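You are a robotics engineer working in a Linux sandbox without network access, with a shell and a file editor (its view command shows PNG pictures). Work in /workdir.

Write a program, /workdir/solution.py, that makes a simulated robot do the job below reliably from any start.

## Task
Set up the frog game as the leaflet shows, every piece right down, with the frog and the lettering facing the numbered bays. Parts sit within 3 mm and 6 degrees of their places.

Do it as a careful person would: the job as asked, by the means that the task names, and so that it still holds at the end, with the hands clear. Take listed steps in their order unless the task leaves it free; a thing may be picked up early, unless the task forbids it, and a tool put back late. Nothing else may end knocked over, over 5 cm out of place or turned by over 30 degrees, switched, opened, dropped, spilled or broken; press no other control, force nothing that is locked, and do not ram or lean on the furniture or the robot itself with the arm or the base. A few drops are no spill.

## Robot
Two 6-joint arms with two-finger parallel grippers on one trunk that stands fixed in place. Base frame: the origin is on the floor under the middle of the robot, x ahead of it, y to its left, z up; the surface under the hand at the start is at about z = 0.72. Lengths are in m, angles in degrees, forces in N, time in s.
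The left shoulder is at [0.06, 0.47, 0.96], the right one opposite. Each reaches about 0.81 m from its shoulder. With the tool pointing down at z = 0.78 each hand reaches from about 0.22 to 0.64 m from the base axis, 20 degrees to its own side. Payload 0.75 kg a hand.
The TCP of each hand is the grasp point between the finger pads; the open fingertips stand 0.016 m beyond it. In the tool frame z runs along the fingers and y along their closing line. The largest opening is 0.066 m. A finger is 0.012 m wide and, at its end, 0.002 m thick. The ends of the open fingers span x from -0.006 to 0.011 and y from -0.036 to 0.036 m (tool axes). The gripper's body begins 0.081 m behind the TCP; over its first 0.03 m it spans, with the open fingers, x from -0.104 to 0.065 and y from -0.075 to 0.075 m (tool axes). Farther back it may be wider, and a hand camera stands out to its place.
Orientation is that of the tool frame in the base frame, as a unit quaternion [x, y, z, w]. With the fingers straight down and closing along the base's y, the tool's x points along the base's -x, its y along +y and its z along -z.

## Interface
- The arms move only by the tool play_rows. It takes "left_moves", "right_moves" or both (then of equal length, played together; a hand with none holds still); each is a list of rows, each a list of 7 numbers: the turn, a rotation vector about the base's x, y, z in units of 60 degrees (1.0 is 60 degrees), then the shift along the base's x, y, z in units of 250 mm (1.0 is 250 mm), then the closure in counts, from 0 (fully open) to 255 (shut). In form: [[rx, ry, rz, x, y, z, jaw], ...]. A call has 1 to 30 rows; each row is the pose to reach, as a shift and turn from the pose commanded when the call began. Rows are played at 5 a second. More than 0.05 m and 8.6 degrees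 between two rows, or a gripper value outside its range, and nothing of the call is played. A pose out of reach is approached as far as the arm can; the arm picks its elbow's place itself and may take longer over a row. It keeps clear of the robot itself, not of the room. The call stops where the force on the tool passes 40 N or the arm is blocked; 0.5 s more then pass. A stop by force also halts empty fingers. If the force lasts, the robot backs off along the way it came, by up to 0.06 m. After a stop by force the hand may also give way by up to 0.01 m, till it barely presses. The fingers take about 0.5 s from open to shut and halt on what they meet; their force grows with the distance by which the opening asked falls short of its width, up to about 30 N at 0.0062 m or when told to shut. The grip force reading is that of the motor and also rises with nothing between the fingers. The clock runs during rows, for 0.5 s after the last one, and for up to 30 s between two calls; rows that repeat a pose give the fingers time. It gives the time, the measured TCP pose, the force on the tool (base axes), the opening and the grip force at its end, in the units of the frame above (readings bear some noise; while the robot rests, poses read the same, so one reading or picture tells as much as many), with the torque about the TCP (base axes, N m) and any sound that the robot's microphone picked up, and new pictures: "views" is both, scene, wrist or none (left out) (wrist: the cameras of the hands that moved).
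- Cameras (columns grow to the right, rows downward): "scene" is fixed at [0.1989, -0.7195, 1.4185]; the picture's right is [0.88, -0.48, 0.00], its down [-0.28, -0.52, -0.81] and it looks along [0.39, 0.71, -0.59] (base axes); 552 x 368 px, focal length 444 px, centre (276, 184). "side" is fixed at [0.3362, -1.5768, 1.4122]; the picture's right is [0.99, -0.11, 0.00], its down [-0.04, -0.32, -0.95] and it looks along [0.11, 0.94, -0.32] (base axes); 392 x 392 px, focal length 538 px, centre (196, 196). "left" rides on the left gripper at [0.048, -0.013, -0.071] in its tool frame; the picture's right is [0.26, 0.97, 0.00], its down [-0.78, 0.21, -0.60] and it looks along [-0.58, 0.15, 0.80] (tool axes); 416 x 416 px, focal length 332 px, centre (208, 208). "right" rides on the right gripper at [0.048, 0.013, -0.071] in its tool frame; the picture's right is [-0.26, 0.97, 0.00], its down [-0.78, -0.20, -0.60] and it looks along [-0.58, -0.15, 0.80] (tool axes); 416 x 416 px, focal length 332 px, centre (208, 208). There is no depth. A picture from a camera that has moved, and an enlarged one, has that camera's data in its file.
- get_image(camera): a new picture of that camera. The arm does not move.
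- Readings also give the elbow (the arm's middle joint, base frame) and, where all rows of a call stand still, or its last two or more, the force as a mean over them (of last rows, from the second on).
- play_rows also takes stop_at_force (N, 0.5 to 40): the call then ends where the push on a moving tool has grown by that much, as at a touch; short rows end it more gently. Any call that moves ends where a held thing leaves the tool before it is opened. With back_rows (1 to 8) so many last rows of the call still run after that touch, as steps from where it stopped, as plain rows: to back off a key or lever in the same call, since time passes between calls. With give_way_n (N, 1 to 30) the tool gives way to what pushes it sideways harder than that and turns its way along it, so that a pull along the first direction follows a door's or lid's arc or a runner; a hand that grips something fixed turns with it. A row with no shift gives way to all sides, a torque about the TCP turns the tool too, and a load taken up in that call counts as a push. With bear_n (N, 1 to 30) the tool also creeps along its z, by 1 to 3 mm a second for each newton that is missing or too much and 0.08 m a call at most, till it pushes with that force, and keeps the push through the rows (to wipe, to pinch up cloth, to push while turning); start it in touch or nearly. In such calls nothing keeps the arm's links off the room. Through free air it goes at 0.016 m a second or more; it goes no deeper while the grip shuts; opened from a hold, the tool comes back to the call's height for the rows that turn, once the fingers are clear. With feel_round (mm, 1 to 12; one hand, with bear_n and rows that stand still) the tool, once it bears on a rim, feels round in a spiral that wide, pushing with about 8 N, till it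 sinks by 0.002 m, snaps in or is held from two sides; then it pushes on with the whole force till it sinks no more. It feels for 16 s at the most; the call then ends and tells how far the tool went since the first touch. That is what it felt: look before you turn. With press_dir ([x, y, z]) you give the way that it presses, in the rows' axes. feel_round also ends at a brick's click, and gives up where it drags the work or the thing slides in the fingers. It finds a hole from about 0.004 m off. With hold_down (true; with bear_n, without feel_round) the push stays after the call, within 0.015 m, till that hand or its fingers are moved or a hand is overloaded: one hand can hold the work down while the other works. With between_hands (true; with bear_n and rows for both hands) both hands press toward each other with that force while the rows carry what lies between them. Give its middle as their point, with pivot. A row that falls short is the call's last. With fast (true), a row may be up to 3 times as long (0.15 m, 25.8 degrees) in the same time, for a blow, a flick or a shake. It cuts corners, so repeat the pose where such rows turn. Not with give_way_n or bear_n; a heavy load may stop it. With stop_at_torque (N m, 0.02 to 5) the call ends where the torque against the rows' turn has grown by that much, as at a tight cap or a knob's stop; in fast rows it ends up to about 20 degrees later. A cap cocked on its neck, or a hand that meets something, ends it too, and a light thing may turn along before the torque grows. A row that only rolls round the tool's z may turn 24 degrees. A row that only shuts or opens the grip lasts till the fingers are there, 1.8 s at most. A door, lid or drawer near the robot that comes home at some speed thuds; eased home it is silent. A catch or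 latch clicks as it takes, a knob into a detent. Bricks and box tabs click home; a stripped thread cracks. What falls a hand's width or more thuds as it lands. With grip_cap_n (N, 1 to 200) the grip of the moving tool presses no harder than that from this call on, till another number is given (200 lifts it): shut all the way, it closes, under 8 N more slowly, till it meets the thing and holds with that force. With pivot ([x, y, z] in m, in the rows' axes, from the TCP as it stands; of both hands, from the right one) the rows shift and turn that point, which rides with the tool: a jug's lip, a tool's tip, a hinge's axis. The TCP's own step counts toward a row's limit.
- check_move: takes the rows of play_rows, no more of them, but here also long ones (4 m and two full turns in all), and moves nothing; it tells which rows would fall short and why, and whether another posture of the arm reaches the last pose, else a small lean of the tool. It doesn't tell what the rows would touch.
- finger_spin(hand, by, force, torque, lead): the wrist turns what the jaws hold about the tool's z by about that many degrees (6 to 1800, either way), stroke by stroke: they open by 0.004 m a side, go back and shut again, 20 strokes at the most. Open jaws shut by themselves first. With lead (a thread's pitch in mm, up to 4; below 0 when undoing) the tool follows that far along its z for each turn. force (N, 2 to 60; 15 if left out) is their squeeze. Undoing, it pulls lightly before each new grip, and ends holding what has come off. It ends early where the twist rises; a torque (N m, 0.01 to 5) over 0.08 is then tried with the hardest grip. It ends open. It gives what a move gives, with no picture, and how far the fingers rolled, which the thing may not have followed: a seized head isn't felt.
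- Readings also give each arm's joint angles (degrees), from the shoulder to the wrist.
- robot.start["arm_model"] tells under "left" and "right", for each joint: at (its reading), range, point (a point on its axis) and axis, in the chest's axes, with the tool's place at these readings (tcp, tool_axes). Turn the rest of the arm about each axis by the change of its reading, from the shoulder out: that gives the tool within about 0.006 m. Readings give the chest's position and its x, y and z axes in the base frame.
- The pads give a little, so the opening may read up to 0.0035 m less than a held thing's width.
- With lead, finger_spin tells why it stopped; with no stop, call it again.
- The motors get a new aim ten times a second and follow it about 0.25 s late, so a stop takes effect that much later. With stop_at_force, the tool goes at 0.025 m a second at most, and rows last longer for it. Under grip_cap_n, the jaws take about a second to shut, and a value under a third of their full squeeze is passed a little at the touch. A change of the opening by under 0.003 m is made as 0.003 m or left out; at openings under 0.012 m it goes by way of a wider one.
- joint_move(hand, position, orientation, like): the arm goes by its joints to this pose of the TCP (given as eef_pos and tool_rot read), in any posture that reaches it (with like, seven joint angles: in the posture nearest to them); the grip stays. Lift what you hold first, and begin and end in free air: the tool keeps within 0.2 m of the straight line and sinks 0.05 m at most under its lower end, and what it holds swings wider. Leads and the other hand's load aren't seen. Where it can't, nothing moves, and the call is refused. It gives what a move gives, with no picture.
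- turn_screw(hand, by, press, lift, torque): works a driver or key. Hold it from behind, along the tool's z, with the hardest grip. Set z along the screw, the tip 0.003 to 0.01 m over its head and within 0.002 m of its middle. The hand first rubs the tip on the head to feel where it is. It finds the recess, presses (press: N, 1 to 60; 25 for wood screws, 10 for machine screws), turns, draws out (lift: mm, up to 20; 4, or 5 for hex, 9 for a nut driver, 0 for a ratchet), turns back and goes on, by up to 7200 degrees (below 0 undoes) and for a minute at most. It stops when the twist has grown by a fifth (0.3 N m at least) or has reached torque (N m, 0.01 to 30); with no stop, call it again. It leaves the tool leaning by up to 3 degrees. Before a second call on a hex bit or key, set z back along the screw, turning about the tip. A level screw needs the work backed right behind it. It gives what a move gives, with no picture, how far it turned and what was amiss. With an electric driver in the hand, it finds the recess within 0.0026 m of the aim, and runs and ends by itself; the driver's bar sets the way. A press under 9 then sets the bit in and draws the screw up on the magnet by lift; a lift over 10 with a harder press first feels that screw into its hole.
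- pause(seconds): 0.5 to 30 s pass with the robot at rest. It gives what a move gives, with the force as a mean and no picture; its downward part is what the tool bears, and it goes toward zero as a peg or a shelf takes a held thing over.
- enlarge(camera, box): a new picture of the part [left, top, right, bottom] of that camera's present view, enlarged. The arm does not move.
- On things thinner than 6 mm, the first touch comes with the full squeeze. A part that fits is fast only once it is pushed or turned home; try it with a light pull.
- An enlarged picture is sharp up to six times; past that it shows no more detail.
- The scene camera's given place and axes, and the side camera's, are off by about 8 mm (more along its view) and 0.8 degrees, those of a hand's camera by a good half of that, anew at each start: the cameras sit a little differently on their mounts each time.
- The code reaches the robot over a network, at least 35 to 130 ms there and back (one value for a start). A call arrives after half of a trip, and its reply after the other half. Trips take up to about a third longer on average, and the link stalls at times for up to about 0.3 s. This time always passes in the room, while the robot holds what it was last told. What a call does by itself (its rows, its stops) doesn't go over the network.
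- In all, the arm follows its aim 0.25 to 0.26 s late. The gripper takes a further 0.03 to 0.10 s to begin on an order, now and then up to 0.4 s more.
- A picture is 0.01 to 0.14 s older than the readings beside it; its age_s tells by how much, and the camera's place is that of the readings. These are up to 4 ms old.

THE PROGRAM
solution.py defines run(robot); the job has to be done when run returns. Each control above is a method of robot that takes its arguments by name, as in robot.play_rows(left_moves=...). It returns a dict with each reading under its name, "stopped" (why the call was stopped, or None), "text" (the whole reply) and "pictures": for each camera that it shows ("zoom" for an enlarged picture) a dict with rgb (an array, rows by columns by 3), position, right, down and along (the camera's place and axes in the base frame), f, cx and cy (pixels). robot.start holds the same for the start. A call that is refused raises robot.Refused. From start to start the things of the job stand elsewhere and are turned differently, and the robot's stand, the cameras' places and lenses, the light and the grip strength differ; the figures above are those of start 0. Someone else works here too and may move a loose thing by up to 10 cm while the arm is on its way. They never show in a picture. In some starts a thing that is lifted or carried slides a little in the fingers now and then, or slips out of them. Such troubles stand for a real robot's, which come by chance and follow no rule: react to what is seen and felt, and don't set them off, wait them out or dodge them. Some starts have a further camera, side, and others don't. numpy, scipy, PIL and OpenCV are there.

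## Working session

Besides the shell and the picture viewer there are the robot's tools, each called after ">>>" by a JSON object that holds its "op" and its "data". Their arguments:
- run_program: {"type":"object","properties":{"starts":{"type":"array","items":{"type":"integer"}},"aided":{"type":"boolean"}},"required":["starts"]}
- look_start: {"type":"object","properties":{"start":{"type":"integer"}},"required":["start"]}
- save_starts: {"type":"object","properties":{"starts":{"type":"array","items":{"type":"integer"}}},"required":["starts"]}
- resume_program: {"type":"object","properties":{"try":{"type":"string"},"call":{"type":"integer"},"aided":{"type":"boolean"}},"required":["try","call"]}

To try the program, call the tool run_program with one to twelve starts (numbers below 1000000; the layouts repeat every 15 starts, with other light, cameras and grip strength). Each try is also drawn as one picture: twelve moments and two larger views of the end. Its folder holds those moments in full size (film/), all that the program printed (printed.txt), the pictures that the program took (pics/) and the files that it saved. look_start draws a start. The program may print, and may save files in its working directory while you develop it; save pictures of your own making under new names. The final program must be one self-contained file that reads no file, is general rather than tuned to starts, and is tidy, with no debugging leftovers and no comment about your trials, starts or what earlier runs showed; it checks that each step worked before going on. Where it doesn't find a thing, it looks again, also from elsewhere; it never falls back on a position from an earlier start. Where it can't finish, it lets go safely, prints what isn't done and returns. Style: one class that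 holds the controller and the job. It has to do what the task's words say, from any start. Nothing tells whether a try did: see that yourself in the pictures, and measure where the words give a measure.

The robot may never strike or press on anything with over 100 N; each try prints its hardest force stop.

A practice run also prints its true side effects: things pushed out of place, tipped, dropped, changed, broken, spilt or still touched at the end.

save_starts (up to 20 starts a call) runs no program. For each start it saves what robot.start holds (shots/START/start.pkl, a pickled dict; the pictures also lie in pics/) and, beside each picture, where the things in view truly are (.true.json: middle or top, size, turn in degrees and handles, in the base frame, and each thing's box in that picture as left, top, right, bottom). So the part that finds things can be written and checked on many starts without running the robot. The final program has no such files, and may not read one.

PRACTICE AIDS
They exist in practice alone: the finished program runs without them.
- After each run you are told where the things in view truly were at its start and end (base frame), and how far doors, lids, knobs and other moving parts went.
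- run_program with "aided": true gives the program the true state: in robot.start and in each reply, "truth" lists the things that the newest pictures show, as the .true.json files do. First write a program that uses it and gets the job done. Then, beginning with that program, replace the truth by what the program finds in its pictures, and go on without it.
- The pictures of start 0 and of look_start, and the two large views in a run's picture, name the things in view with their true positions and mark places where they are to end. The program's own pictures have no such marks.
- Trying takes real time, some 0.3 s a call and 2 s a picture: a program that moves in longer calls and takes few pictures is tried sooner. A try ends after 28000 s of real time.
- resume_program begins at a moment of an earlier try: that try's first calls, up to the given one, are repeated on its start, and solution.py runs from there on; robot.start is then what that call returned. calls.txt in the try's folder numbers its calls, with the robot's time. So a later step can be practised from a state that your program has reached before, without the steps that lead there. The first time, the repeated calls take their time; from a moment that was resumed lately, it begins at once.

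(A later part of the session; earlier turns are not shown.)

>>> {"op": "run_program", "data": {"starts": [357,358,359,360,361,362,363,364,365,366,367,368], "aided": true}}

```text
start 357: the program ran to its end; ended at 1277 s after 517 calls; force stops 0; side effects: none; picture: runs/047_start357/film.png
truly, at the start (base frame, m): frog game case middle [0.38, 0.058, 0.751], turned -99.0 degrees; back board middle [0.574, 0.37, 0.795], turned -109.0 degrees; side board middle [0.522, 0.387, 0.778], turned -109.0 degrees; side board middle [0.469, 0.405, 0.778], turned -109.0 degrees; brass hoop middle [0.579, -0.245, 0.763], turned -82.0 degrees; mill post middle [0.655, -0.209, 0.758], turned -82.0 degrees; brass hoop middle [0.591, -0.334, 0.763], turned -82.0 degrees; mill post middle [0.662, -0.259, 0.758], turned -82.0 degrees; mill wheel middle [0.458, -0.198, 0.735], turned -78.0 degrees; iron frog middle [0.319, -0.173, 0.765], turned 168.0 degrees; board rack middle [0.522, 0.387, 0.731], turned -109.0 degrees
truly, at the end (base frame, m): frog game case middle [0.378, 0.055, 0.751], turned -101.0 degrees; back board middle [0.479, 0.036, 0.834], turned -101.0 degrees; side board middle [0.367, -0.071, 0.817], turned -11.0 degrees; side board middle [0.414, 0.175, 0.817], turned -11.0 degrees; brass hoop middle [0.331, 0.145, 0.802], turned -101.0 degrees; mill post middle [0.315, 0.099, 0.797], turned -101.0 degrees; brass hoop middle [0.301, -0.012, 0.802], turned -101.0 degrees; mill post middle [0.303, 0.038, 0.797], turned -101.0 degrees; mill wheel middle [0.309, 0.069, 0.816], turned -101.0 degrees; iron frog middle [0.411, 0.049, 0.812], turned -100.0 degrees
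Setback: the right arm was stopped
The game is set up.
calls 517 pics 180 cpu 151

start 358: the program ran to its end; ended at 1033 s after 431 calls; force stops 0; side effects: none; picture: runs/047_start358/film.png
truly, at the start (base frame, m): frog game case middle [0.495, -0.062, 0.751], turned 21.0 degrees; back board middle [0.446, 0.246, 0.795], turned -102.0 degrees; side board middle [0.392, 0.257, 0.778], turned -102.0 degrees; side board middle [0.338, 0.268, 0.778], turned -102.0 degrees; brass hoop middle [0.449, -0.326, 0.763], turned -91.0 degrees; mill post middle [0.529, -0.302, 0.758], turned -91.0 degrees; brass hoop middle [0.447, -0.416, 0.763], turned -91.0 degrees; mill post middle [0.528, -0.352, 0.758], turned -91.0 degrees; mill wheel middle [0.71, -0.333, 0.735], turned 150.0 degrees; iron frog middle [0.526, -0.427, 0.773], turned -91.0 degrees; board rack middle [0.392, 0.257, 0.731], turned -102.0 degrees; fittings block middle [0.493, -0.372, 0.731], turned -91.0 degrees
truly, at the end (base frame, m): frog game case middle [0.507, -0.063, 0.751], turned 19.0 degrees; back board middle [0.472, 0.034, 0.834], turned 20.0 degrees; side board middle [0.62, -0.009, 0.817], turned 110.0 degrees; side board middle [0.385, -0.092, 0.817], turned 110.0 degrees; brass hoop middle [0.452, -0.148, 0.802], turned 19.0 degrees; mill post middle [0.501, -0.139, 0.797], turned 19.0 degrees; brass hoop middle [0.603, -0.095, 0.802], turned -160.0 degrees; mill post middle [0.56, -0.119, 0.797], turned 19.0 degrees; mill wheel middle [0.531, -0.129, 0.816], turned -161.0 degrees; iron frog middle [0.496, -0.032, 0.812], turned 19.0 degrees; board rack middle [0.392, 0.257, 0.731], turned -102.0 degrees; fittings block middle [0.492, -0.372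, 0.731], turned -91.0 degrees
The game is set up.
calls 431 pics 139 cpu 41

start 359: the program ran to its end; ended at 1079 s after 442 calls; force stops 0; side effects: none; picture: runs/047_start359/film.png
truly, at the start (base frame, m): frog game case middle [0.508, 0.064, 0.751], turned -98.0 degrees; back board middle [0.483, 0.376, 0.795], turned -118.0 degrees; side board middle [0.434, 0.402, 0.778], turned -118.0 degrees; side board middle [0.386, 0.428, 0.778], turned -118.0 degrees; brass hoop middle [0.378, -0.167, 0.763], turned -95.0 degrees; mill post middle [0.46, -0.149, 0.758], turned -95.0 degrees; brass hoop middle [0.37, -0.257, 0.763], turned -95.0 degrees; mill post middle [0.456, -0.199, 0.758], turned -95.0 degrees; mill wheel middle [0.559, -0.203, 0.735], turned -158.0 degrees; iron frog middle [0.563, -0.374, 0.765], turned 172.0 degrees; fittings block middle [0.419, -0.216, 0.731], turned -95.0 degrees; board rack middle [0.434, 0.402, 0.731], turned -118.0 degrees
truly, at the end (base frame, m): frog game case middle [0.514, 0.044, 0.751], turned -110.0 degrees; back board middle [0.611, 0.009, 0.834], turned -110.0 degrees; side board middle [0.484, -0.078, 0.817], turned -20.0 degrees; side board middle [0.568, 0.157, 0.817], turned -20.0 degrees; brass hoop middle [0.482, 0.14, 0.802], turned -110.0 degrees; mill post middle [0.458, 0.096, 0.797], turned 70.0 degrees; brass hoop middle [0.428, -0.011, 0.802], turned 70.0 degrees; mill post middle [0.437, 0.038, 0.797], turned -110.0 degrees; mill wheel middle [0.447, 0.068, 0.816], turned -110.0 degrees; iron frog middle [0.546, 0.032, 0.812], turned -110.0 degrees; board rack middle [0.434, 0.402, 0.731], turned -118.0 degrees
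The game is set up.
calls 442 pics 141 cpu 39

start 360: the program ran to its end; ended at 1191 s after 476 calls; force stops 0; side effects: none; picture: runs/047_start360/film.png
truly, at the start (base frame, m): frog game case middle [0.503, 0.09, 0.751], turned 3.0 degrees; back board middle [0.582, 0.418, 0.795], turned -75.0 degrees; side board middle [0.529, 0.404, 0.778], turned -75.0 degrees; side board middle [0.476, 0.389, 0.778], turned -75.0 degrees; brass hoop middle [0.443, -0.202, 0.763], turned -108.0 degrees; mill post middle [0.527, -0.203, 0.758], turned -108.0 degrees; brass hoop middle [0.416, -0.288, 0.763], turned -108.0 degrees; mill post middle [0.512, -0.25, 0.758], turned -108.0 degrees; mill wheel middle [0.53, -0.09, 0.735], turned -174.0 degrees; iron frog middle [0.779, -0.27, 0.765], turned 12.0 degrees; fittings block middle [0.472, -0.259, 0.731], turned -108.0 degrees
truly, at the end (base frame, m): frog game case middle [0.507, 0.089, 0.751], turned 2.0 degrees; back board middle [0.502, 0.192, 0.834], turned 2.0 degrees; side board middle [0.631, 0.107, 0.817], turned 93.0 degrees; side board middle [0.381, 0.097, 0.817], turned 93.0 degrees; brass hoop middle [0.429, 0.023, 0.802], turned 2.0 degrees; mill post middle [0.478, 0.017, 0.797], turned 2.0 degrees; brass hoop middle [0.589, 0.03, 0.802], turned -178.0 degrees; mill post middle [0.54, 0.02, 0.797], turned 2.0 degrees; mill wheel middle [0.509, 0.019, 0.816], turned 2.0 degrees; iron frog middle [0.505, 0.123, 0.812], turned 3.0 degrees
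Setback: the frog is not where it was
The game is set up.
calls 476 pics 148 cpu 56

start 361: the program ran to its end; ended at 1140 s after 483 calls; force stops 0; side effects: none; picture: runs/047_start361/film.png
truly, at the start (base frame, m): frog game case middle [0.47, -0.042, 0.751], turned 80.0 degrees; back board middle [0.716, 0.306, 0.795], turned -79.0 degrees; side board middle [0.662, 0.295, 0.778], turned -79.0 degrees; side board middle [0.608, 0.284, 0.778], turned -79.0 degrees; brass hoop middle [0.514, -0.284, 0.763], turned -100.0 degrees; mill post middle [0.598, -0.274, 0.758], turned -100.0 degrees; brass hoop middle [0.498, -0.373, 0.763], turned -100.0 degrees; mill post middle [0.589, -0.323, 0.758], turned -100.0 degrees; mill wheel middle [0.702, -0.284, 0.735], turned 16.0 degrees; iron frog middle [0.405, -0.281, 0.765], turned -14.0 degrees; fittings block middle [0.551, -0.337, 0.731], turned -100.0 degrees
truly, at the end (base frame, m): frog game case middle [0.47, -0.041, 0.751], turned 80.0 degrees; back board middle [0.369, -0.022, 0.834], turned 79.0 degrees; side board middle [0.479, 0.085, 0.817], turned 169.0 degrees; side board middle [0.433, -0.161, 0.817], turned 169.0 degrees; brass hoop middle [0.516, -0.131, 0.802], turned 80.0 degrees; mill post middle [0.533, -0.084, 0.797], turned -100.0 degrees; brass hoop middle [0.545, 0.027, 0.802], turned -101.0 degrees; mill post middle [0.544, -0.023, 0.797], turned -101.0 degrees; mill wheel middle [0.538, -0.053, 0.816], turned 80.0 degrees; iron frog middle [0.437, -0.034, 0.812], turned 79.0 degrees
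The game is set up.
calls 483 pics 150 cpu 37

start 362: the program ran to its end; ended at 1215 s after 495 calls; force stops 0; side effects: none; picture: runs/047_start362/film.png
truly, at the start (base frame, m): frog game case middle [0.536, -0.022, 0.751], turned -91.0 degrees; back board middle [0.594, 0.265, 0.795], turned -106.0 degrees; side board middle [0.542, 0.28, 0.778], turned -106.0 degrees; side board middle [0.489, 0.296, 0.778], turned -106.0 degrees; brass hoop middle [0.386, -0.232, 0.763], turned -92.0 degrees; mill post middle [0.467, -0.21, 0.758], turned -92.0 degrees; brass hoop middle [0.384, -0.322, 0.763], turned -92.0 degrees; mill post middle [0.466, -0.26, 0.758], turned -92.0 degrees; mill wheel middle [0.735, -0.305, 0.735], turned 77.0 degrees; iron frog middle [0.566, -0.394, 0.765], turned -89.0 degrees; fittings block middle [0.43, -0.278, 0.731], turned -92.0 degrees; board rack middle [0.542, 0.28, 0.731], turned -106.0 degrees
truly, at the end (base frame, m): frog game case middle [0.543, -0.023, 0.751], turned -88.0 degrees; back board middle [0.645, -0.019, 0.834], turned -88.0 degrees; side board middle [0.56, -0.148, 0.817], turned 2.0 degrees; side board middle [0.551, 0.102, 0.817], turned 2.0 degrees; brass hoop middle [0.477, 0.054, 0.802], turned -88.0 degrees; mill post middle [0.472, 0.005, 0.797], turned 92.0 degrees; brass hoop middle [0.483, -0.105, 0.802], turned -88.0 degrees; mill post middle [0.474, -0.057, 0.797], turned -88.0 degrees; mill wheel middle [0.472, -0.026, 0.816], turned 92.0 degrees; iron frog middle [0.576, -0.022, 0.812], turned -88.0 degrees; fittings block middle [0.428, -0.28, 0.731], turned -91.0 degrees
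Setback: the right arm was stopped
The game is set up.
calls 495 pics 155 cpu 55

start 363: the program ran to its end; ended at 1082 s after 442 calls; force stops 0; side effects: none; picture: runs/047_start363/film.png
truly, at the start (base frame, m): frog game case middle [0.553, 0.032, 0.751], turned 6.0 degrees; back board middle [0.504, 0.311, 0.795], turned -93.0 degrees; side board middle [0.449, 0.314, 0.778], turned -93.0 degrees; side board middle [0.394, 0.318, 0.778], turned -93.0 degrees; brass hoop middle [0.465, -0.19, 0.763], turned -121.0 degrees; mill post middle [0.547, -0.21, 0.758], turned -121.0 degrees; brass hoop middle [0.419, -0.267, 0.763], turned -121.0 degrees; mill post middle [0.521, -0.253, 0.758], turned -121.0 degrees; mill wheel middle [0.673, -0.159, 0.735], turned -85.0 degrees; iron frog middle [0.746, -0.279, 0.765], turned -151.0 degrees; fittings block middle [0.481, -0.252, 0.731], turned -121.0 degrees; board rack middle [0.449, 0.314, 0.731], turned -93.0 degrees
truly, at the end (base frame, m): frog game case middle [0.558, 0.081, 0.751], turned -6.0 degrees; back board middle [0.57, 0.183, 0.834], turned -6.0 degrees; side board middle [0.684, 0.08, 0.817], turned 84.0 degrees; side board middle [0.435, 0.109, 0.817], turned 84.0 degrees; brass hoop middle [0.472, 0.029, 0.802], turned -6.0 degrees; mill post middle [0.519, 0.015, 0.797], turned -6.0 degrees; brass hoop middle [0.631, 0.01, 0.802], turned 173.0 degrees; mill post middle [0.581, 0.008, 0.797], turned -6.0 degrees; mill wheel middle [0.549, 0.012, 0.816], turned 174.0 degrees; iron frog middle [0.562, 0.115, 0.812], turned -6.0 degrees; board rack middle [0.45, 0.315, 0.731], turned -93.0 degrees
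The game is set up.
calls 442 pics 141 cpu 44

start 364: the program ran to its end; ended at 1091 s after 445 calls; force stops 0; side effects: none; picture: runs/047_start364/film.png
truly, at the start (base frame, m): frog game case middle [0.385, 0.062, 0.751], turned 177.0 degrees; back board middle [0.576, 0.388, 0.795], turned -97.0 degrees; side board middle [0.522, 0.395, 0.778], turned -97.0 degrees; side board middle [0.467, 0.402, 0.778], turned -97.0 degrees; brass hoop middle [0.449, -0.135, 0.763], turned -98.0 degrees; mill post middle [0.531, -0.121, 0.758], turned -98.0 degrees; brass hoop middle [0.437, -0.225, 0.763], turned -98.0 degrees; mill post middle [0.525, -0.171, 0.758], turned -98.0 degrees; mill wheel middle [0.647, -0.213, 0.735], turned 112.0 degrees; iron frog middle [0.57, -0.329, 0.765], turned -75.0 degrees; fittings block middle [0.487, -0.186, 0.731], turned -98.0 degrees; board rack middle [0.522, 0.395, 0.731], turned -97.0 degrees
truly, at the end (base frame, m): frog game case middle [0.371, 0.055, 0.751], turned -179.0 degrees; back board middle [0.372, -0.048, 0.834], turned -179.0 degrees; side board middle [0.246, 0.039, 0.817], turned -89.0 degrees; side board middle [0.496, 0.043, 0.817], turned -89.0 degrees; brass hoop middle [0.449, 0.118, 0.802], turned -179.0 degrees; mill post middle [0.401, 0.125, 0.797], turned 1.0 degrees; brass hoop middle [0.289, 0.115, 0.802], turned -179.0 degrees; mill post middle [0.338, 0.124, 0.797], turned 1.0 degrees; mill wheel middle [0.37, 0.124, 0.816], turned 1.0 degrees; iron frog middle [0.371, 0.021, 0.812], turned -179.0 degrees
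The game is set up.
calls 445 pics 141 cpu 41

start 365: the program ran to its end; ended at 784 s after 307 calls; force stops 0; side effects: none; picture: runs/047_start365/film.png
truly, at the start (base frame, m): frog game case middle [0.373, -0.011, 0.751], turned 14.0 degrees; back board middle [0.678, 0.289, 0.795], turned -73.0 degrees; side board middle [0.625, 0.273, 0.778], turned -73.0 degrees; side board middle [0.572, 0.258, 0.778], turned -73.0 degrees; brass hoop middle [0.432, -0.296, 0.763], turned -127.0 degrees; mill post middle [0.511, -0.325, 0.758], turned -127.0 degrees; brass hoop middle [0.377, -0.367, 0.763], turned -127.0 degrees; mill post middle [0.48, -0.364, 0.758], turned -127.0 degrees; mill wheel middle [0.677, -0.196, 0.735], turned -158.0 degrees; iron frog middle [0.65, -0.399, 0.765], turned -64.0 degrees; fittings block middle [0.44, -0.359, 0.731], turned -127.0 degrees
truly, at the end (base frame, m): frog game case middle [0.373, -0.011, 0.751], turned 14.0 degrees; back board middle [0.678, 0.289, 0.795], turned -73.0 degrees; side board middle [0.625, 0.273, 0.778], turned -73.0 degrees; side board middle [0.572, 0.258, 0.778], turned -73.0 degrees; brass hoop middle [0.432, -0.296, 0.763], turned -127.0 degrees; mill post middle [0.359, -0.087, 0.797], turned 13.0 degrees; brass hoop middle [0.377, -0.367, 0.763], turned -127.0 degrees; mill post middle [0.42, -0.072, 0.797], turned -168.0 degrees; mill wheel middle [0.71, -0.115, 0.735], turned -158.0 degrees; iron frog middle [0.365, 0.022, 0.812], turned 14.0 degrees; fittings block middle [0.44, -0.359, 0.731], turned -127.0 degrees
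Setback: the fingers did not close on the wheel as they should
Setback: cannot get at the wheel
Setback: cannot get at the wheel
Setback: cannot get at the wheel
Setback: cannot get at the wheel
Setback: cannot get at the wheel
Setback: cannot get at the wheel
Setback: cannot get at the wheel
Setback: cannot get at the wheel
Setback: cannot get at the wheel
Setback: cannot get at the wheel
Setback: cannot get at the wheel
Setback: cannot get at the wheel
Setback: cannot get at the wheel
Not done: wheel, hoop 2, hoop 1, back board, side board 2, side board 1
calls 307 pics 127 cpu 158

start 366: the program ran to its end; ended at 1192 s after 496 calls; force stops 0; side effects: none; picture: runs/047_start366/film.png
truly, at the start (base frame, m): frog game case middle [0.474, 0.082, 0.751], turned -169.0 degrees; back board middle [0.724, 0.354, 0.795], turned -98.0 degrees; side board middle [0.67, 0.361, 0.778], turned -98.0 degrees; side board middle [0.615, 0.369, 0.778], turned -98.0 degrees; brass hoop middle [0.585, -0.232, 0.763], turned -85.0 degrees; mill post middle [0.663, -0.2, 0.758], turned -85.0 degrees; brass hoop middle [0.593, -0.321, 0.763], turned -85.0 degrees; mill post middle [0.667, -0.25, 0.758], turned -85.0 degrees; mill wheel middle [0.405, -0.141, 0.735], turned -91.0 degrees; iron frog middle [0.456, -0.292, 0.765], turned -48.0 degrees
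truly, at the end (base frame, m): frog game case middle [0.476, 0.073, 0.751], turned -178.0 degrees; back board middle [0.478, -0.03, 0.834], turned -179.0 degrees; side board middle [0.351, 0.056, 0.817], turned -88.0 degrees; side board middle [0.601, 0.063, 0.817], turned -89.0 degrees; brass hoop middle [0.554, 0.137, 0.802], turned -178.0 degrees; mill post middle [0.505, 0.143, 0.797], turned 2.0 degrees; brass hoop middle [0.394, 0.132, 0.802], turned -178.0 degrees; mill post middle [0.443, 0.142, 0.797], turned 2.0 degrees; mill wheel middle [0.474, 0.142, 0.816], turned -178.0 degrees; iron frog middle [0.476, 0.038, 0.812], turned -178.0 degrees
The game is set up.
calls 496 pics 151 cpu 44

start 367: the program ran to its end; ended at 1637 s after 649 calls; force stops 0; side effects: none; picture: runs/047_start367/film.png
truly, at the start (base frame, m): frog game case middle [0.547, 0.036, 0.751], turned -95.0 degrees; back board middle [0.531, 0.361, 0.795], turned -93.0 degrees; side board middle [0.476, 0.364, 0.778], turned -93.0 degrees; side board middle [0.421, 0.367, 0.778], turned -93.0 degrees; brass hoop middle [0.45, -0.202, 0.763], turned -98.0 degrees; mill post middle [0.533, -0.188, 0.758], turned -98.0 degrees; brass hoop middle [0.438, -0.291, 0.763], turned -98.0 degrees; mill post middle [0.526, -0.237, 0.758], turned -98.0 degrees; mill wheel middle [0.672, -0.223, 0.735], turned 69.0 degrees; iron frog middle [0.284, 0.004, 0.765], turned 97.0 degrees; board rack middle [0.476, 0.364, 0.731], turned -93.0 degrees; fittings block middle [0.489, -0.252, 0.731], turned -98.0 degrees
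truly, at the end (base frame, m): frog game case middle [0.535, 0.015, 0.751], turned -92.0 degrees; back board middle [0.637, 0.011, 0.834], turned -92.0 degrees; side board middle [0.544, -0.11, 0.817], turned -2.0 degrees; side board middle [0.552, 0.139, 0.817], turned -2.0 degrees; brass hoop middle [0.475, 0.097, 0.802], turned 88.0 degrees; mill post middle [0.466, 0.048, 0.797], turned -92.0 degrees; brass hoop middle [0.47, -0.063, 0.802], turned 88.0 degrees; mill post middle [0.464, -0.013, 0.797], turned -92.0 degrees; mill wheel middle [0.465, 0.018, 0.816], turned 88.0 degrees; iron frog middle [0.569, 0.013, 0.812], turned -92.0 degrees; board rack middle [0.476, 0.364, 0.731], turned -93.0 degrees
Setback: the right arm was stopped
Setback: the case is not where it was
Setback: the case is not where it was
Setback: the case is not where it was
Setback: out of place: side board 2
The game is set up.
calls 649 pics 202 cpu 90

start 368: the program ran to its end; ended at 1285 s after 534 calls; force stops 1, the hardest at 40 N; side effects: none; picture: runs/047_start368/film.png
truly, at the start (base frame, m): frog game case middle [0.336, 0.105, 0.751], turned -107.0 degrees; back board middle [0.549, 0.424, 0.795], turned -93.0 degrees; side board middle [0.494, 0.427, 0.778], turned -93.0 degrees; side board middle [0.439, 0.43, 0.778], turned -93.0 degrees; brass hoop middle [0.537, -0.105, 0.763], turned -88.0 degrees; mill post middle [0.616, -0.077, 0.758], turned -88.0 degrees; brass hoop middle [0.541, -0.195, 0.763], turned -88.0 degrees; mill post middle [0.618, -0.127, 0.758], turned -88.0 degrees; mill wheel middle [0.536, 0.057, 0.735], turned -104.0 degrees; iron frog middle [0.307, -0.197, 0.765], turned 175.0 degrees; board rack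 middle [0.494, 0.427, 0.731], turned -93.0 degrees
truly, at the end (base frame, m): frog game case middle [0.351, 0.108, 0.751], turned -103.0 degrees; back board middle [0.451, 0.084, 0.834], turned -103.0 degrees; side board middle [0.335, -0.017, 0.817], turned -13.0 degrees; side board middle [0.393, 0.226, 0.817], turned -13.0 degrees; brass hoop middle [0.309, 0.2, 0.802], turned 77.0 degrees; mill post middle [0.29, 0.154, 0.797], turned -103.0 degrees; brass hoop middle [0.272, 0.044, 0.802], turned 76.0 degrees; mill post middle [0.275, 0.094, 0.797], turned -103.0 degrees; mill wheel middle [0.283, 0.123, 0.816], turned -103.0 degrees; iron frog middle [0.384, 0.1, 0.812], turned -103.0 degrees; board rack middle [0.494, 0.427, 0.731], turned -93.0 degrees
The game is set up.
calls 534 pics 166 cpu 49
```

```bash
cd /workdir; rm -rf 047_start*; ls; ls runs | tail -15; wc -l dev/src/*.py; cat dev/log.sh
```

```text
dev
keep
mont.py
pics
runs
shots
solution.py
start0
tmp
045_start355
045_start356
046_start343
047_start357
047_start358
047_start359
047_start360
047_start361
047_start362
047_start363
047_start364
047_start365
047_start366
047_start367
047_start368
   251 dev/src/10_geom.py
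   371 dev/src/20_models.py
    87 dev/src/25_paint.py
   166 dev/src/30_filter.py
   109 dev/src/40_track.py
   308 dev/src/45_look.py
   315 dev/src/50_plan.py
   198 dev/src/60_move.py
   291 dev/src/70_handle.py
   255 dev/src/80_job.py
  2351 total
#!/bin/bash
# log.sh RUNPREFIX [pattern] [maxlines]
for d in runs/$1*; do echo "== $d"; grep -E "${2:-TAKE|SEAT|STAND|SLID|SETBACK|TRUEMOVE|REPLY|REFUSED|gap [a-z]+ 0|WORKED}" $d/dbg.txt | grep '^\[' | sed -E 's/ +/ /g; s/RuntimeError//' | cut -c1-${W:-170} | head -${3:-14}; done
```

```bash
cd /workdir; ls runs/047_start365; cut -c1-200 runs/047_start365/dbg.txt | tail -40; cat runs/047_start365/printed.txt | tail -20 | cut -c1-200
```

```text
calls.txt
dbg.txt
film
film.png
pics
printed.txt
solution.py
states.pkl
views.pkl
[261 643s] obs #105 right block True 0.86/260.0 [ 0.1 -0.3  0.  -0.   0.4 -0.1] err [-8.3 -5.3  0.4] yaw -0.9 tilt 0 0.1s
[263 646s] obs #106 left rack True 0.85/260.0 [ 0.  -0.1 -0.  -0.1 -0.2 -0. ] err [-2.  -6.6  0.5] yaw -1.0 tilt 0 0.1s
[263 646s] ADVANCE wheel
[265 650s] obs #107 right wheel True 0.98/91.0 [-0.2 -0.1 -0.1 -0.2  0.1 -0. ] err [-5.3 -8.1 -0.4] yaw -0.5 tilt 0 0.0s
[265 650s] NUDGE wheel (704.7,-123.1,734.6 y21.5) inf 
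[265 650s] SETBACK cannot get at the wheel [66.0, 65.8] set_up>advance>fetch>nudge
[267 663s] obs #108 right case True 0.96/260.0 [-0.  -0.   0.1  0.1 -0.1  0.2] err [-4.4 -4.9  0.1] yaw -1.0 tilt 0 0.1s
[269 666s] obs #109 right wheel True 0.95/95.0 [-0.1  0.1  0.  -0.2 -0.1 -0.4] err [-5.4 -8.1 -0.4] yaw -0.5 tilt 0 0.0s
[271 670s] obs #110 right block True 0.85/260.0 [-0.1 -0.1 -0.1  0.   0.  -0.4] err [-8.4 -5.3  0.4] yaw -0.9 tilt 0 0.1s
[273 674s] obs #111 left rack True 0.88/260.0 [ 0.1  0.   0.  -0.1  0.5 -0.4] err [-1.9 -6.6  0.5] yaw -1.0 tilt 0 0.1s
[273 674s] ADVANCE wheel
[275 677s] obs #112 right wheel True 0.99/94.0 [-0.  -0.1 -0.1  0.1 -0.6 -0. ] err [-5.3 -8.1 -0.4] yaw -0.5 tilt 0 0.0s
[275 677s] NUDGE wheel (704.7,-123.1,734.6 y21.5) inf 
[275 677s] SETBACK cannot get at the wheel [66.0, 65.8] set_up>advance>fetch>nudge
[277 691s] obs #113 right case True 0.91/260.0 [ 0.   0.  -0.1  0.1  0.3  0.1] err [-4.4 -4.9  0.1] yaw -1.0 tilt 0 0.1s
[279 694s] obs #114 right wheel True 0.96/108.0 [-0.2 -0.1 -0.1 -0.5 -0.4  0.1] err [-5.4 -8.2 -0.3] yaw -0.5 tilt 0 0.0s
[281 698s] obs #115 right block True 0.86/260.0 [ 0.1 -0.  -0.1 -0.1  0.2  0.2] err [-8.4 -5.3  0.4] yaw -0.9 tilt 0 0.1s
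[283 702s] obs #116 left rack True 0.85/260.0 [ 0.1 -0.1 -0.  -0.  -0.3  0.3] err [-2.  -6.6  0.5] yaw -1.0 tilt 0 0.1s
[283 702s] ADVANCE wheel
[285 706s] obs #117 right wheel True 0.97/95.0 [-0.2 -0.1  0.  -0.1  0.3 -0.1] err [-5.4 -8.2 -0.4] yaw -0.5 tilt 0 0.0s
[285 706s] NUDGE wheel (704.6,-123.2,734.6 y21.5) inf 
[285 706s] SETBACK cannot get at the wheel [66.0, 65.8] set_up>advance>fetch>nudge
[287 720s] obs #118 right case True 0.94/260.0 [-0.1 -0.   0.1  0.  -0.5  0.1] err [-4.4 -4.9  0.1] yaw -1.0 tilt 0 0.1s
[289 724s] obs #119 right wheel True 0.99/91.0 [-0.1  0.1  0.  -0.1  0.  -0.3] err [-5.4 -8.2 -0.4] yaw -0.5 tilt 0 0.0s
[291 729s] obs #120 right block True 0.89/260.0 [ 0.1 -0.1  0.1 -0.3 -0.1 -0.6] err [-8.4 -5.3  0.4] yaw -0.9 tilt 0 0.1s
[293 731s] obs #121 left rack True 0.83/259.2 [ 0.2 -0.1  0.   0.2 -0.1  0.1] err [-2.  -6.6  0.5] yaw -1.0 tilt 0 0.1s
[293 731s] ADVANCE wheel
[295 735s] obs #122 right wheel True 0.98/107.0 [-0.2 -0.   0.   0.3 -0.5 -0.1] err [-5.4 -8.2 -0.4] yaw -0.5 tilt 0 0.0s
[295 735s] NUDGE wheel (704.6,-123.2,734.6 y21.5) inf 
[295 735s] SETBACK cannot get at the wheel [66.0, 65.8] set_up>advance>fetch>nudge
[297 751s] obs #123 right case True 0.95/260.0 [-0.1 -0.1  0.  -0.4 -0.2 -0.2] err [-4.4 -4.9  0.2] yaw -1.0 tilt 0 0.1s
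[299 755s] obs #124 right wheel True 0.97/106.0 [ 0.  -0.   0.1  0.2  0.4  0. ] err [-5.4 -8.1 -0.4] yaw -0.5 tilt 0 0.0s
[301 758s] obs #125 right block True 0.88/260.0 [ 0.2 -0.1 -0.  -0.   0.3 -0.7] err [-8.3 -5.3  0.4] yaw -0.9 tilt 0 0.1s
[303 761s] obs #126 left rack True 0.85/260.0 [ 0.1  0.  -0.  -0.6 -0.  -0.2] err [-2.  -6.6  0.5] yaw -1.0 tilt 0 0.1s
[303 761s] ADVANCE wheel
[305 764s] obs #127 right wheel True 0.99/103.0 [-0.   0.   0.   0.2 -0.1 -0.3] err [-5.4 -8.2 -0.4] yaw -0.5 tilt 0 0.0s
[305 764s] NUDGE wheel (704.6,-123.2,734.6 y21.5) inf 
[305 764s] SETBACK cannot get at the wheel [66.0, 65.8] set_up>advance>fetch>nudge
[307 784s] left offsets [-1.03 -0.48  0.19  5.53 -0.31  3.61] [0.47 0.13 0.09 0.04 0.05 0.4 ] cam sd [0.05 0.24 0.32 0.41 0.37 0.4 ] learnt [0. 0. 0. 0. 0. 0. 0. 0. 0. 0. 0. 0.]
[307 784s] right offsets [-0.87 -0.42 -0.04  1.33  2.76 -1.16] [0.47 0.12 0.08 0.03 0.04 0.37] cam sd [0.03 0.22 0.29 0.36 0.21 0.28] learnt [ 0.01 -0.17 -0.09  0.12  0.12  0.06 -0.03 -0.05 -0.06 -0.1
Setback: the fingers did not close on the wheel as they should
Setback: cannot get at the wheel
Setback: cannot get at the wheel
Setback: cannot get at the wheel
Setback: cannot get at the wheel
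Setback: cannot get at the wheel
Setback: cannot get at the wheel
Setback: cannot get at the wheel
Setback: cannot get at the wheel
Setback: cannot get at the wheel
Setback: cannot get at the wheel
Setback: cannot get at the wheel
Setback: cannot get at the wheel
Setback: cannot get at the wheel
Not done: wheel, hoop 2, hoop 1, back board, side board 2, side board 1
calls 307 pics 127 cpu 158
```

```bash
cd /workdir; cat dev/src/50_plan.py
```

```text
    # --------------------------------------------------------------------- planning

    def obstacles(self, without):
        """Boxes round all but the named things."""
        room = [(pose, np.array(half), [], 0) for name, pose, half in ROOM if name not in without]
        return room + self.boxes(self.scene(without))

    @staticmethod
    def boxes(scene):
        """A box round each thing, with those of its solids inside; the arms get a wider berth."""
        return [(pose @ shift(*form.centre), form.half,
                 [(inv(pose @ solid.frame), solid.half, solid.bevels) for solid in form.solids],
                 BERTH * (name in OTHER)) for name, pose, form in scene]

    @staticmethod
    def gaps(points, obstacles, enough):
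        """How far each point is from the obstacles, up to a distance that is enough."""
        least = np.full(len(points), float(enough))
        low, high = points.min(0), points.max(0)
        for pose, half, inner, berth in obstacles:
            extent = np.abs(pose[:3, :3]) @ half + enough + berth
            if (pose[:3, 3] - extent > high).any() or (pose[:3, 3] + extent < low).any():
                continue
            near = np.flatnonzero((np.abs(apply(inv(pose), points)) < half + enough + berth).all(1))
            for back, size, bevels in (inner or [(inv(pose), half, ())]) if len(near) else ():
                local = apply(back, points[near])
                beyond = [box_distance(local, size), *(local @ plane[:3] + plane[3] for plane in bevels)]
                least[near] = np.minimum(least[near], np.max(beyond, axis=0) - berth)
        return least

    def clearance(self, points, obstacles, enough=40):
        return self.gaps(points, obstacles, enough).min()

    def arm_points(self, hand, joints, gap=None):
        parts = self.arm_parts(hand, joints, self.arms[hand].gap if gap is None else gap)
        return np.vstack([apply(pose, form.skin) for _, pose, form in parts])

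    def strain(self, hand, tools):
        """How awkward the worst of these tool poses is for an arm; infinite out of reach."""
        worst, last = 0, None
        for tool in tools:
            joints = self.joints_for(hand, tool)
            if joints is None or last is not None and np.abs(joints - last).max() > 70:
                return np.inf
            room = np.minimum(joints - LOWEST, HIGHEST - joints) * [1, 1, 0.7, 1, 1, 1]
            worst, last = max(worst, 3 * (ramp(room, 14, 0) ** 2).sum()), joints
        return worst

    def grasp_cost(self, hand, grip, pose, obstacles):
        """The cost of taking or leaving a thing at this pose with this grasp."""
        tool = pose @ grip.tool
        tools = [tool, tool @ shift(z=-STANDOFF), shift(z=LIFT) @ tool]
        cost = self.strain(hand, tools) if tool[2, 2] < -0.1 else np.inf
        if cost == np.inf or grip.erect not in (None, pose[2, 2] > 0.9):
            return np.inf
        room = min(self.clearance(self.arm_points(hand, self.joints_for(hand, tool), grip.opening), obstacles, 14)
                   for tool in tools[:2])
        return cost + 4 * ramp(room, 14, 3) ** 2 + self.failures[hand, id(grip)] if room > 3 else np.inf

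    @staticmethod
    def load_cost(name, joints):
        """Under the frog's weight, the friction of a stretched arm reads as a collision."""
        spare = joints[2] - LADEN_BEND if name == 'frog' else np.inf
        return 6 * ramp(spare, 6, -4) if spare > -4 else np.inf

    @staticmethod
    def carry_cost(hand, grip, start, goal):
        """Long ways cost, and so does tilting what is only roughly held."""
        ups = [links(hand, joints)[-1][2, :3] for joints in np.linspace(start, goal, 3 * grip.rough)]
        return np.abs(goal - start) @ PACE / 15 + 5 * norm(np.diff(ups, 2, axis=0))

    def pick_options(self, name, ignore=()):
        """Cost, hand and grasp of every way to take a part as it is, the best first."""
        holder = self.frames[name].parent
        if holder in self.arms:
            return [(0, holder, Record(**{**vars(self.arms[holder].grip), 'tool': inv(self.frames[name].local)}))]
        obstacles, pose = self.obstacles([name, *ignore, *self.arms]), self.pose(name)
        options = [(grip.cost + self.grasp_cost(hand, grip, pose, obstacles), hand, grip)
                   for hand in self.arms for grip in GRASPS[kind(name)]]
        return sorted((option for option in options if option[0] < np.inf), key=lambda option: option[0])

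    def best_transfer(self, name, options, base, seat):
        """The best of these grasps for seating a part, and the way round in which it goes."""
        obstacles = self.obstacles([name, *self.arms])
        best = Record(cost=np.inf)
        for cost, hand, grip in options:
            for twin in TWINS[kind(name)] if cost < best.cost and not grip.rough else ():
                pose = self.pose(base) @ seat @ twin
                total = cost + 4 * (pose @ grip.tool)[2, 1] ** 2
                if total < best.cost:
                    total += self.grasp_cost(hand, grip, pose, obstacles)
                if total < best.cost:
                    total += self.load_cost(name, self.joints_for(hand, pose @ grip.tool))
                if total < best.cost:
                    best = Record(cost=total, hand=hand, grip=grip, seat=seat @ twin)
        return best

    def free_sockets(self, name):
        """The empty sockets that a part fits."""
        taken = [self.pose(part)[:3, 3] for part in self.known & set(SEATS) if self.frames[part].parent in BASES]
        return [(base, seat) for part, base, seat in SOCKETS if kind(part) == kind(name)
                and all(norm(apply(self.pose(base), seat[:3, 3]) - place) > 10 for place in taken)]

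    def stopovers(self, name):
        """Places for a part, each as a base or None, a pose in it and a cost."""
        twins = TWINS[kind(name)]
        if 'board' in name or name in PACKED and (self.tries < 5 or self.frames[name].parent not in self.arms):
            yield from ((base, seat @ twin, 0) for base, seat in self.free_sockets(name) for twin in twins)
        crowd = self.obstacles([name, 'table', *self.arms])
        rests = [stance @ twin for stance in STANCES[kind(name)][:4]
                 for twin in twins if np.abs(twin[2, :3]).max() > 0.99]
        count = 2000 if self.is_loose(name) and 'board' not in name else 0
        for spot in self.random.uniform((250, -480, TABLE), (680, 480, TABLE), (count, 3)):
            room = self.clearance(spot[None], crowd, 200) - norm(SHAPES[kind(name)].half[:2])
            for yaw in self.random.uniform(0, 360, 8 * (room > 25)):
                yield None, upright(*spot, yaw) @ self.random.choice(rests), 2 * ramp(room, 70, 25)

    def best_stopover(self, name, options):
        """Where to put a part so that it can be taken better, by the same hand or the other."""
        obstacles = self.obstacles([name, *self.arms])
        onward = []
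        for hand, grip in product(self.arms, GRASPS[kind(name)]):
            costs = [self.best_transfer(name, [(grip.cost, hand, grip)], *place).cost
                     for place in [('case', SEATS[name]), *self.free_sockets(name)]]
            rights = grip.rough and grip.erect is None and 0.6 < abs(grip.tool[0, 2]) < 0.9
            righting = grip.cost + 10 * grip.tool[2, 2] if rights else min(costs)
            onward.append((min(costs[0], 16 + righting), hand, grip))
        onward.sort(key=lambda way: way[0])

        def outlook(pose, enough):
            least = 40 + max(min(norm(pose[:3, 3] - place) for place in SHOULDER.values()), 500) / 25
            for cost, hand, grip in onward:
                if cost < min(least, enough):
                    least = min(least, cost + self.grasp_cost(hand, grip, pose, obstacles))
            return least

        starts = [self.reach(hand, self.pose(name) @ grip.tool) for _, hand, grip in options]
        best, now = Record(cost=np.inf, later=np.inf, gain=0), outlook(self.pose(name), np.inf)
        for count, (base, local, crowding) in enumerate(self.stopovers(name)):
            if count > 1200 and best.gain > 3:
                break
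            pose, later = self.pose(base) @ local, None
            for (cost, hand, grip), start in zip(options, starts):
                tool = pose @ grip.tool
                joints = self.joints_for(hand, tool) if cost < best.cost and tool[2, 2] < -0.2 else None
                if joints is None:
                    continue
                cost += crowding + self.carry_cost(hand, grip, start, joints) + self.load_cost(name, joints)
                if cost < best.cost and later is None:
                    later = outlook(pose, best.cost - options[0][0])
                if cost < best.cost and cost + later < best.cost:
                    cost += later + self.grasp_cost(hand, grip, pose, obstacles)
                    if cost < best.cost:
                        best = Record(cost=cost, later=later, gain=now - later,
                                      hand=hand, grip=grip, base=base, seat=local)
        return best

    def best_handover(self, giver, name):
        """A posture in which to hold a board out, and the grasp with which the other hand takes it."""
        taker, crowd = OTHER[giver], self.obstacles([name, *self.arms])
        onward = [(min(self.best_transfer(name, [(grip.cost, taker, grip)], 'case', SEATS[name]).cost,
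                       20 + abs(grip.cost - 4)), grip) for grip in GRASPS[kind(name)] if not grip.rough]
        best = Record(cost=np.inf)
        for spot in self.random.uniform((280, -100, 1000), (430, 100, 1100), (4000, 3)):
            pose = shift(*spot) @ exp(self.random.normal(size=6) * [2, 2, 2, 0, 0, 0])
            tool = pose @ inv(self.frames[name].local)
            effort = self.strain(giver, [tool, tool @ shift(z=-STANDOFF)])
            if effort == np.inf:
                continue
            joints = self.reach(giver, tool)
            skin = np.vstack([self.arm_points(giver, joints), apply(pose, SHAPES[kind(name)].skin)])
            obstacles = crowd + self.boxes(self.arm_parts(giver, joints, self.arms[giver].grip.opening))
            for cost, grip in onward if self.clearance(skin, crowd) > 25 else ():
                if effort + cost < best.cost:
                    cost += effort + self.grasp_cost(taker, grip, pose, obstacles)
                    best = min(best, Record(cost=cost, joints=joints, grip=grip), key=lambda way: way.cost)
        return best

    def best_nudge(self, name):
        """A way to take a fallen part nearer and into the open without lifting it.

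        The shut fingers push it; the round frog can also be dragged in a skew grip."""
        pose, crowd = self.pose(name), self.obstacles([name, *self.arms])
        skin = apply(pose, SHAPES[kind(name)].skin)
        middle, best = skin.mean(0), Record(cost=np.inf)
        drags = {hand: [grip for grip in DRAGS if name == 'frog' and self.grasp_cost(hand, grip, pose, crowd) < np.inf]
                 for hand in self.arms}
        for hand, way, far in product(self.arms, circle(16), (95, 65, 35)):
            end, move = middle + way * far, shift(*way * far)
            before, after = norm([middle, end] - SHOULDER[hand], axis=1)
            if after > max(before, 600) or any(
                    self.clearance(skin + way * step + [0, 0, 6], crowd) < 1 for step in range(10, far, 10)):
                continue
            outlook = max(abs(after - 520) - 60, 0) / 5 - self.clearance(end + [[0, 0, 45]], crowd, 45) / 3
            pad = middle + way * (((skin - middle) @ way).min() - 13)
            pushes = [grip for yaw, lean in product(range(0, 360, 30), (0, 20, 35, 50))
                      for grip in grasp(pad, yaw, lean, 0, 20, flat_depth(lean), inv(pose))]
            for grip in drags[hand] + pushes:
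                cost = outlook + grip.cost
                for share in (0, 1, 0.5):
                    if cost < best.cost:
                        cost += self.grasp_cost(hand, grip, shift(*way * far * share) @ pose, crowd)
                if cost < best.cost:
                    best = Record(cost=cost, hand=hand, grip=grip, move=move)
        return best

    def is_loose(self, name):
        return self.frames[name].parent not in BASES or name not in PACKED or self.pose(name)[2, 2] < 0.9

    def remoteness(self, base, parts):
        """A function that tells for poses of a base how hard these parts are to seat."""
        def stretch(hand, wrists):
            beyond = np.maximum(norm(wrists - SHOULDER[hand], axis=-1) - SPAN, 0) / 12
            return np.minimum(beyond ** 2, 8 + beyond)

        terms = []
        for name in parts:
            pose, held = self.pose(name), self.frames[name].parent in self.arms
            options = self.pick_options(name)
            hand = options[0][1] if options else 'left' if pose[1, 3] > 0 else 'right'
            costs, wrists = [], []
            known = {id(grip): cost for cost, taker, grip in options if taker == hand}
            for grip in [options[0][2]] if held else GRASPS[kind(name)]:
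                wrist = apply(grip.tool, [0, 0, -HAND])
                seats = np.array([apply(SEATS[name] @ twin, wrist) for twin in TWINS[kind(name)]])
                seats = seats[seats[:, 2] > (130 if name == 'wheel' else 0)]
                if grip.rough or not len(seats):
                    continue
                if base == 'case':
                    cost = known.get(id(grip), grip.cost + 12 + stretch(hand, apply(pose, wrist)))
                    if self.is_loose(name) and suits_table(name, grip):
                        cost = min(cost, grip.cost + 3)
                    costs += [cost] * len(seats)
                    wrists += list(seats)
                else:
                    guess = grip.cost + 4 + stretch(hand, apply(self.pose('case'), seats)).min()
                    transfer = self.best_transfer(name, [(grip.cost, hand, grip)], 'case', SEATS[name])
                    costs.append(min(guess, transfer.cost))
                    wrists.append(apply(inv(self.pose(base)) @ pose, wrist))
            terms.append((1 if terms else 3, hand, np.array(costs), np.array(wrists), SEATS[name][:, 3]))

        def measure(poses):
            total = 0
            for weight, hand, costs, wrists, seat in terms:
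                places = wrists @ poses[:, :3, :3].transpose(0, 2, 1) + poses[:, None, :3, 3]
                # Right beside the robot's stand, a seat leaves no room for the fingers.
                cramped = ramp(poses[:, 0] @ seat - STAND_EDGE, 45, 10) * (base == 'case')
                total = total + weight * ((costs + stretch(hand, places)).min(1) + 10 * cramped)
            return total
        return measure

    def best_stroke(self, base, measure, ignore=()):
        """The straight pull or push that lowers a measure of a base's pose the most."""
        family, start = self.family(base), self.pose(base)
        now, strokes = measure(start[None])[0], []
        for member in [base] if base == 'case' else family:
            local = inv(start) @ self.pose(member)
            for handle, way in product(HANDLES.get(kind(member), ()), circle(24)):
                pad, poses = apply(local, handle.pad), [start]
                while len(poses) < (26 if handle.inward is None else 13):
                    if handle.inward is not None and poses[-1][:3, :3] @ handle.inward @ way < 0.94:
                        break
                    point = apply(poses[-1], pad)
                    lever = (point - poses[-1][:3, 3]) * [1, 1, 0]
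                    swing = np.cross(lever, 10 * way)[2] / (lever @ lever + (0.9 * norm(SHAPES[base].half[:2])) ** 2)
                    poses.append(upright(*point + 10 * way, np.degrees(swing)) @ shift(*-point) @ poses[-1])
                gains = now - measure(np.array(poses)) - 0.08 * np.arange(len(poses))
                gains[:3] = 0
                strokes.append((gains, poses, member, local, handle))
        crowd = self.obstacles([*family, *ignore, 'table', *self.arms])
        skin = np.vstack([apply(inv(start) @ self.pose(name), SHAPES[kind(name)].skin[::3]) for name in family])
        needed = min(15, self.clearance(apply(start, skin), crowd) - 4)
        best = Record(gain=0, worth=0)
        for gains, poses, member, local, handle in sorted(strokes, key=lambda stroke: -stroke[0].max()):
            if gains.max() <= max(best.worth, 1.5):
                break
            free = next((i for i, pose in enumerate(poses)
                         if self.clearance(apply(pose, skin), crowd, 15) < needed), len(poses))
            for hand, grip in product(self.arms, handle.grips):
                tools = [pose @ local @ grip.tool for pose in poses[:free]]
                reached = next((i for i, tool in enumerate(tools)
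                                if self.strain(hand, [tools[0], tool]) == np.inf), free)
                if self.held(hand) or reached < 2 or gains[:reached].max() <= best.worth:
                    continue
                last = gains[:reached].argmax()
                cost = (grip.cost + self.grasp_cost(hand, grip, start @ local, self.obstacles([member, *self.arms]))
                        + self.grasp_cost(hand, grip, poses[last] @ local, crowd))
                worth = gains[last] / (1 + cost / 40 + self.failures[hand, id(handle)])
                if worth > best.worth:
                    best = Record(gain=gains[last], worth=worth, base=base, member=member, hand=hand,
                                  handle=handle, grip=grip, move=poses[last] @ inv(start))
        return best

    def best_return(self, base, home):
        """The first of a few strokes that together take a base nearest to a pose, if any do."""
        def astray(goal, radius=110):
            corners = circle(4) * radius
            return lambda poses: np.array([norm(apply(pose, corners) - apply(goal, corners)) / 8 for pose in poses])

        frame, start, error = self.frames[base], self.pose(base), astray(home)
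        best, least = None, error([start])[0]
        # The first stroke may also mainly turn the base, or take it round something in the way.
        for measure in [error, astray(home, 260), *(astray(shift(*step) @ home) for step in circle(4) * 80)]:
            first = stroke = self.best_stroke(base, measure)
            for count in range(1, 4):
                if stroke.gain:
                    frame.local = stroke.move @ frame.local
                    cost = error([frame.local])[0] + 1.5 * count
                    best, least = (first, cost) if cost < least else (best, least)
                    stroke = self.best_stroke(base, error)
            frame.local = start
            if least < 8:
                break
        return best
```

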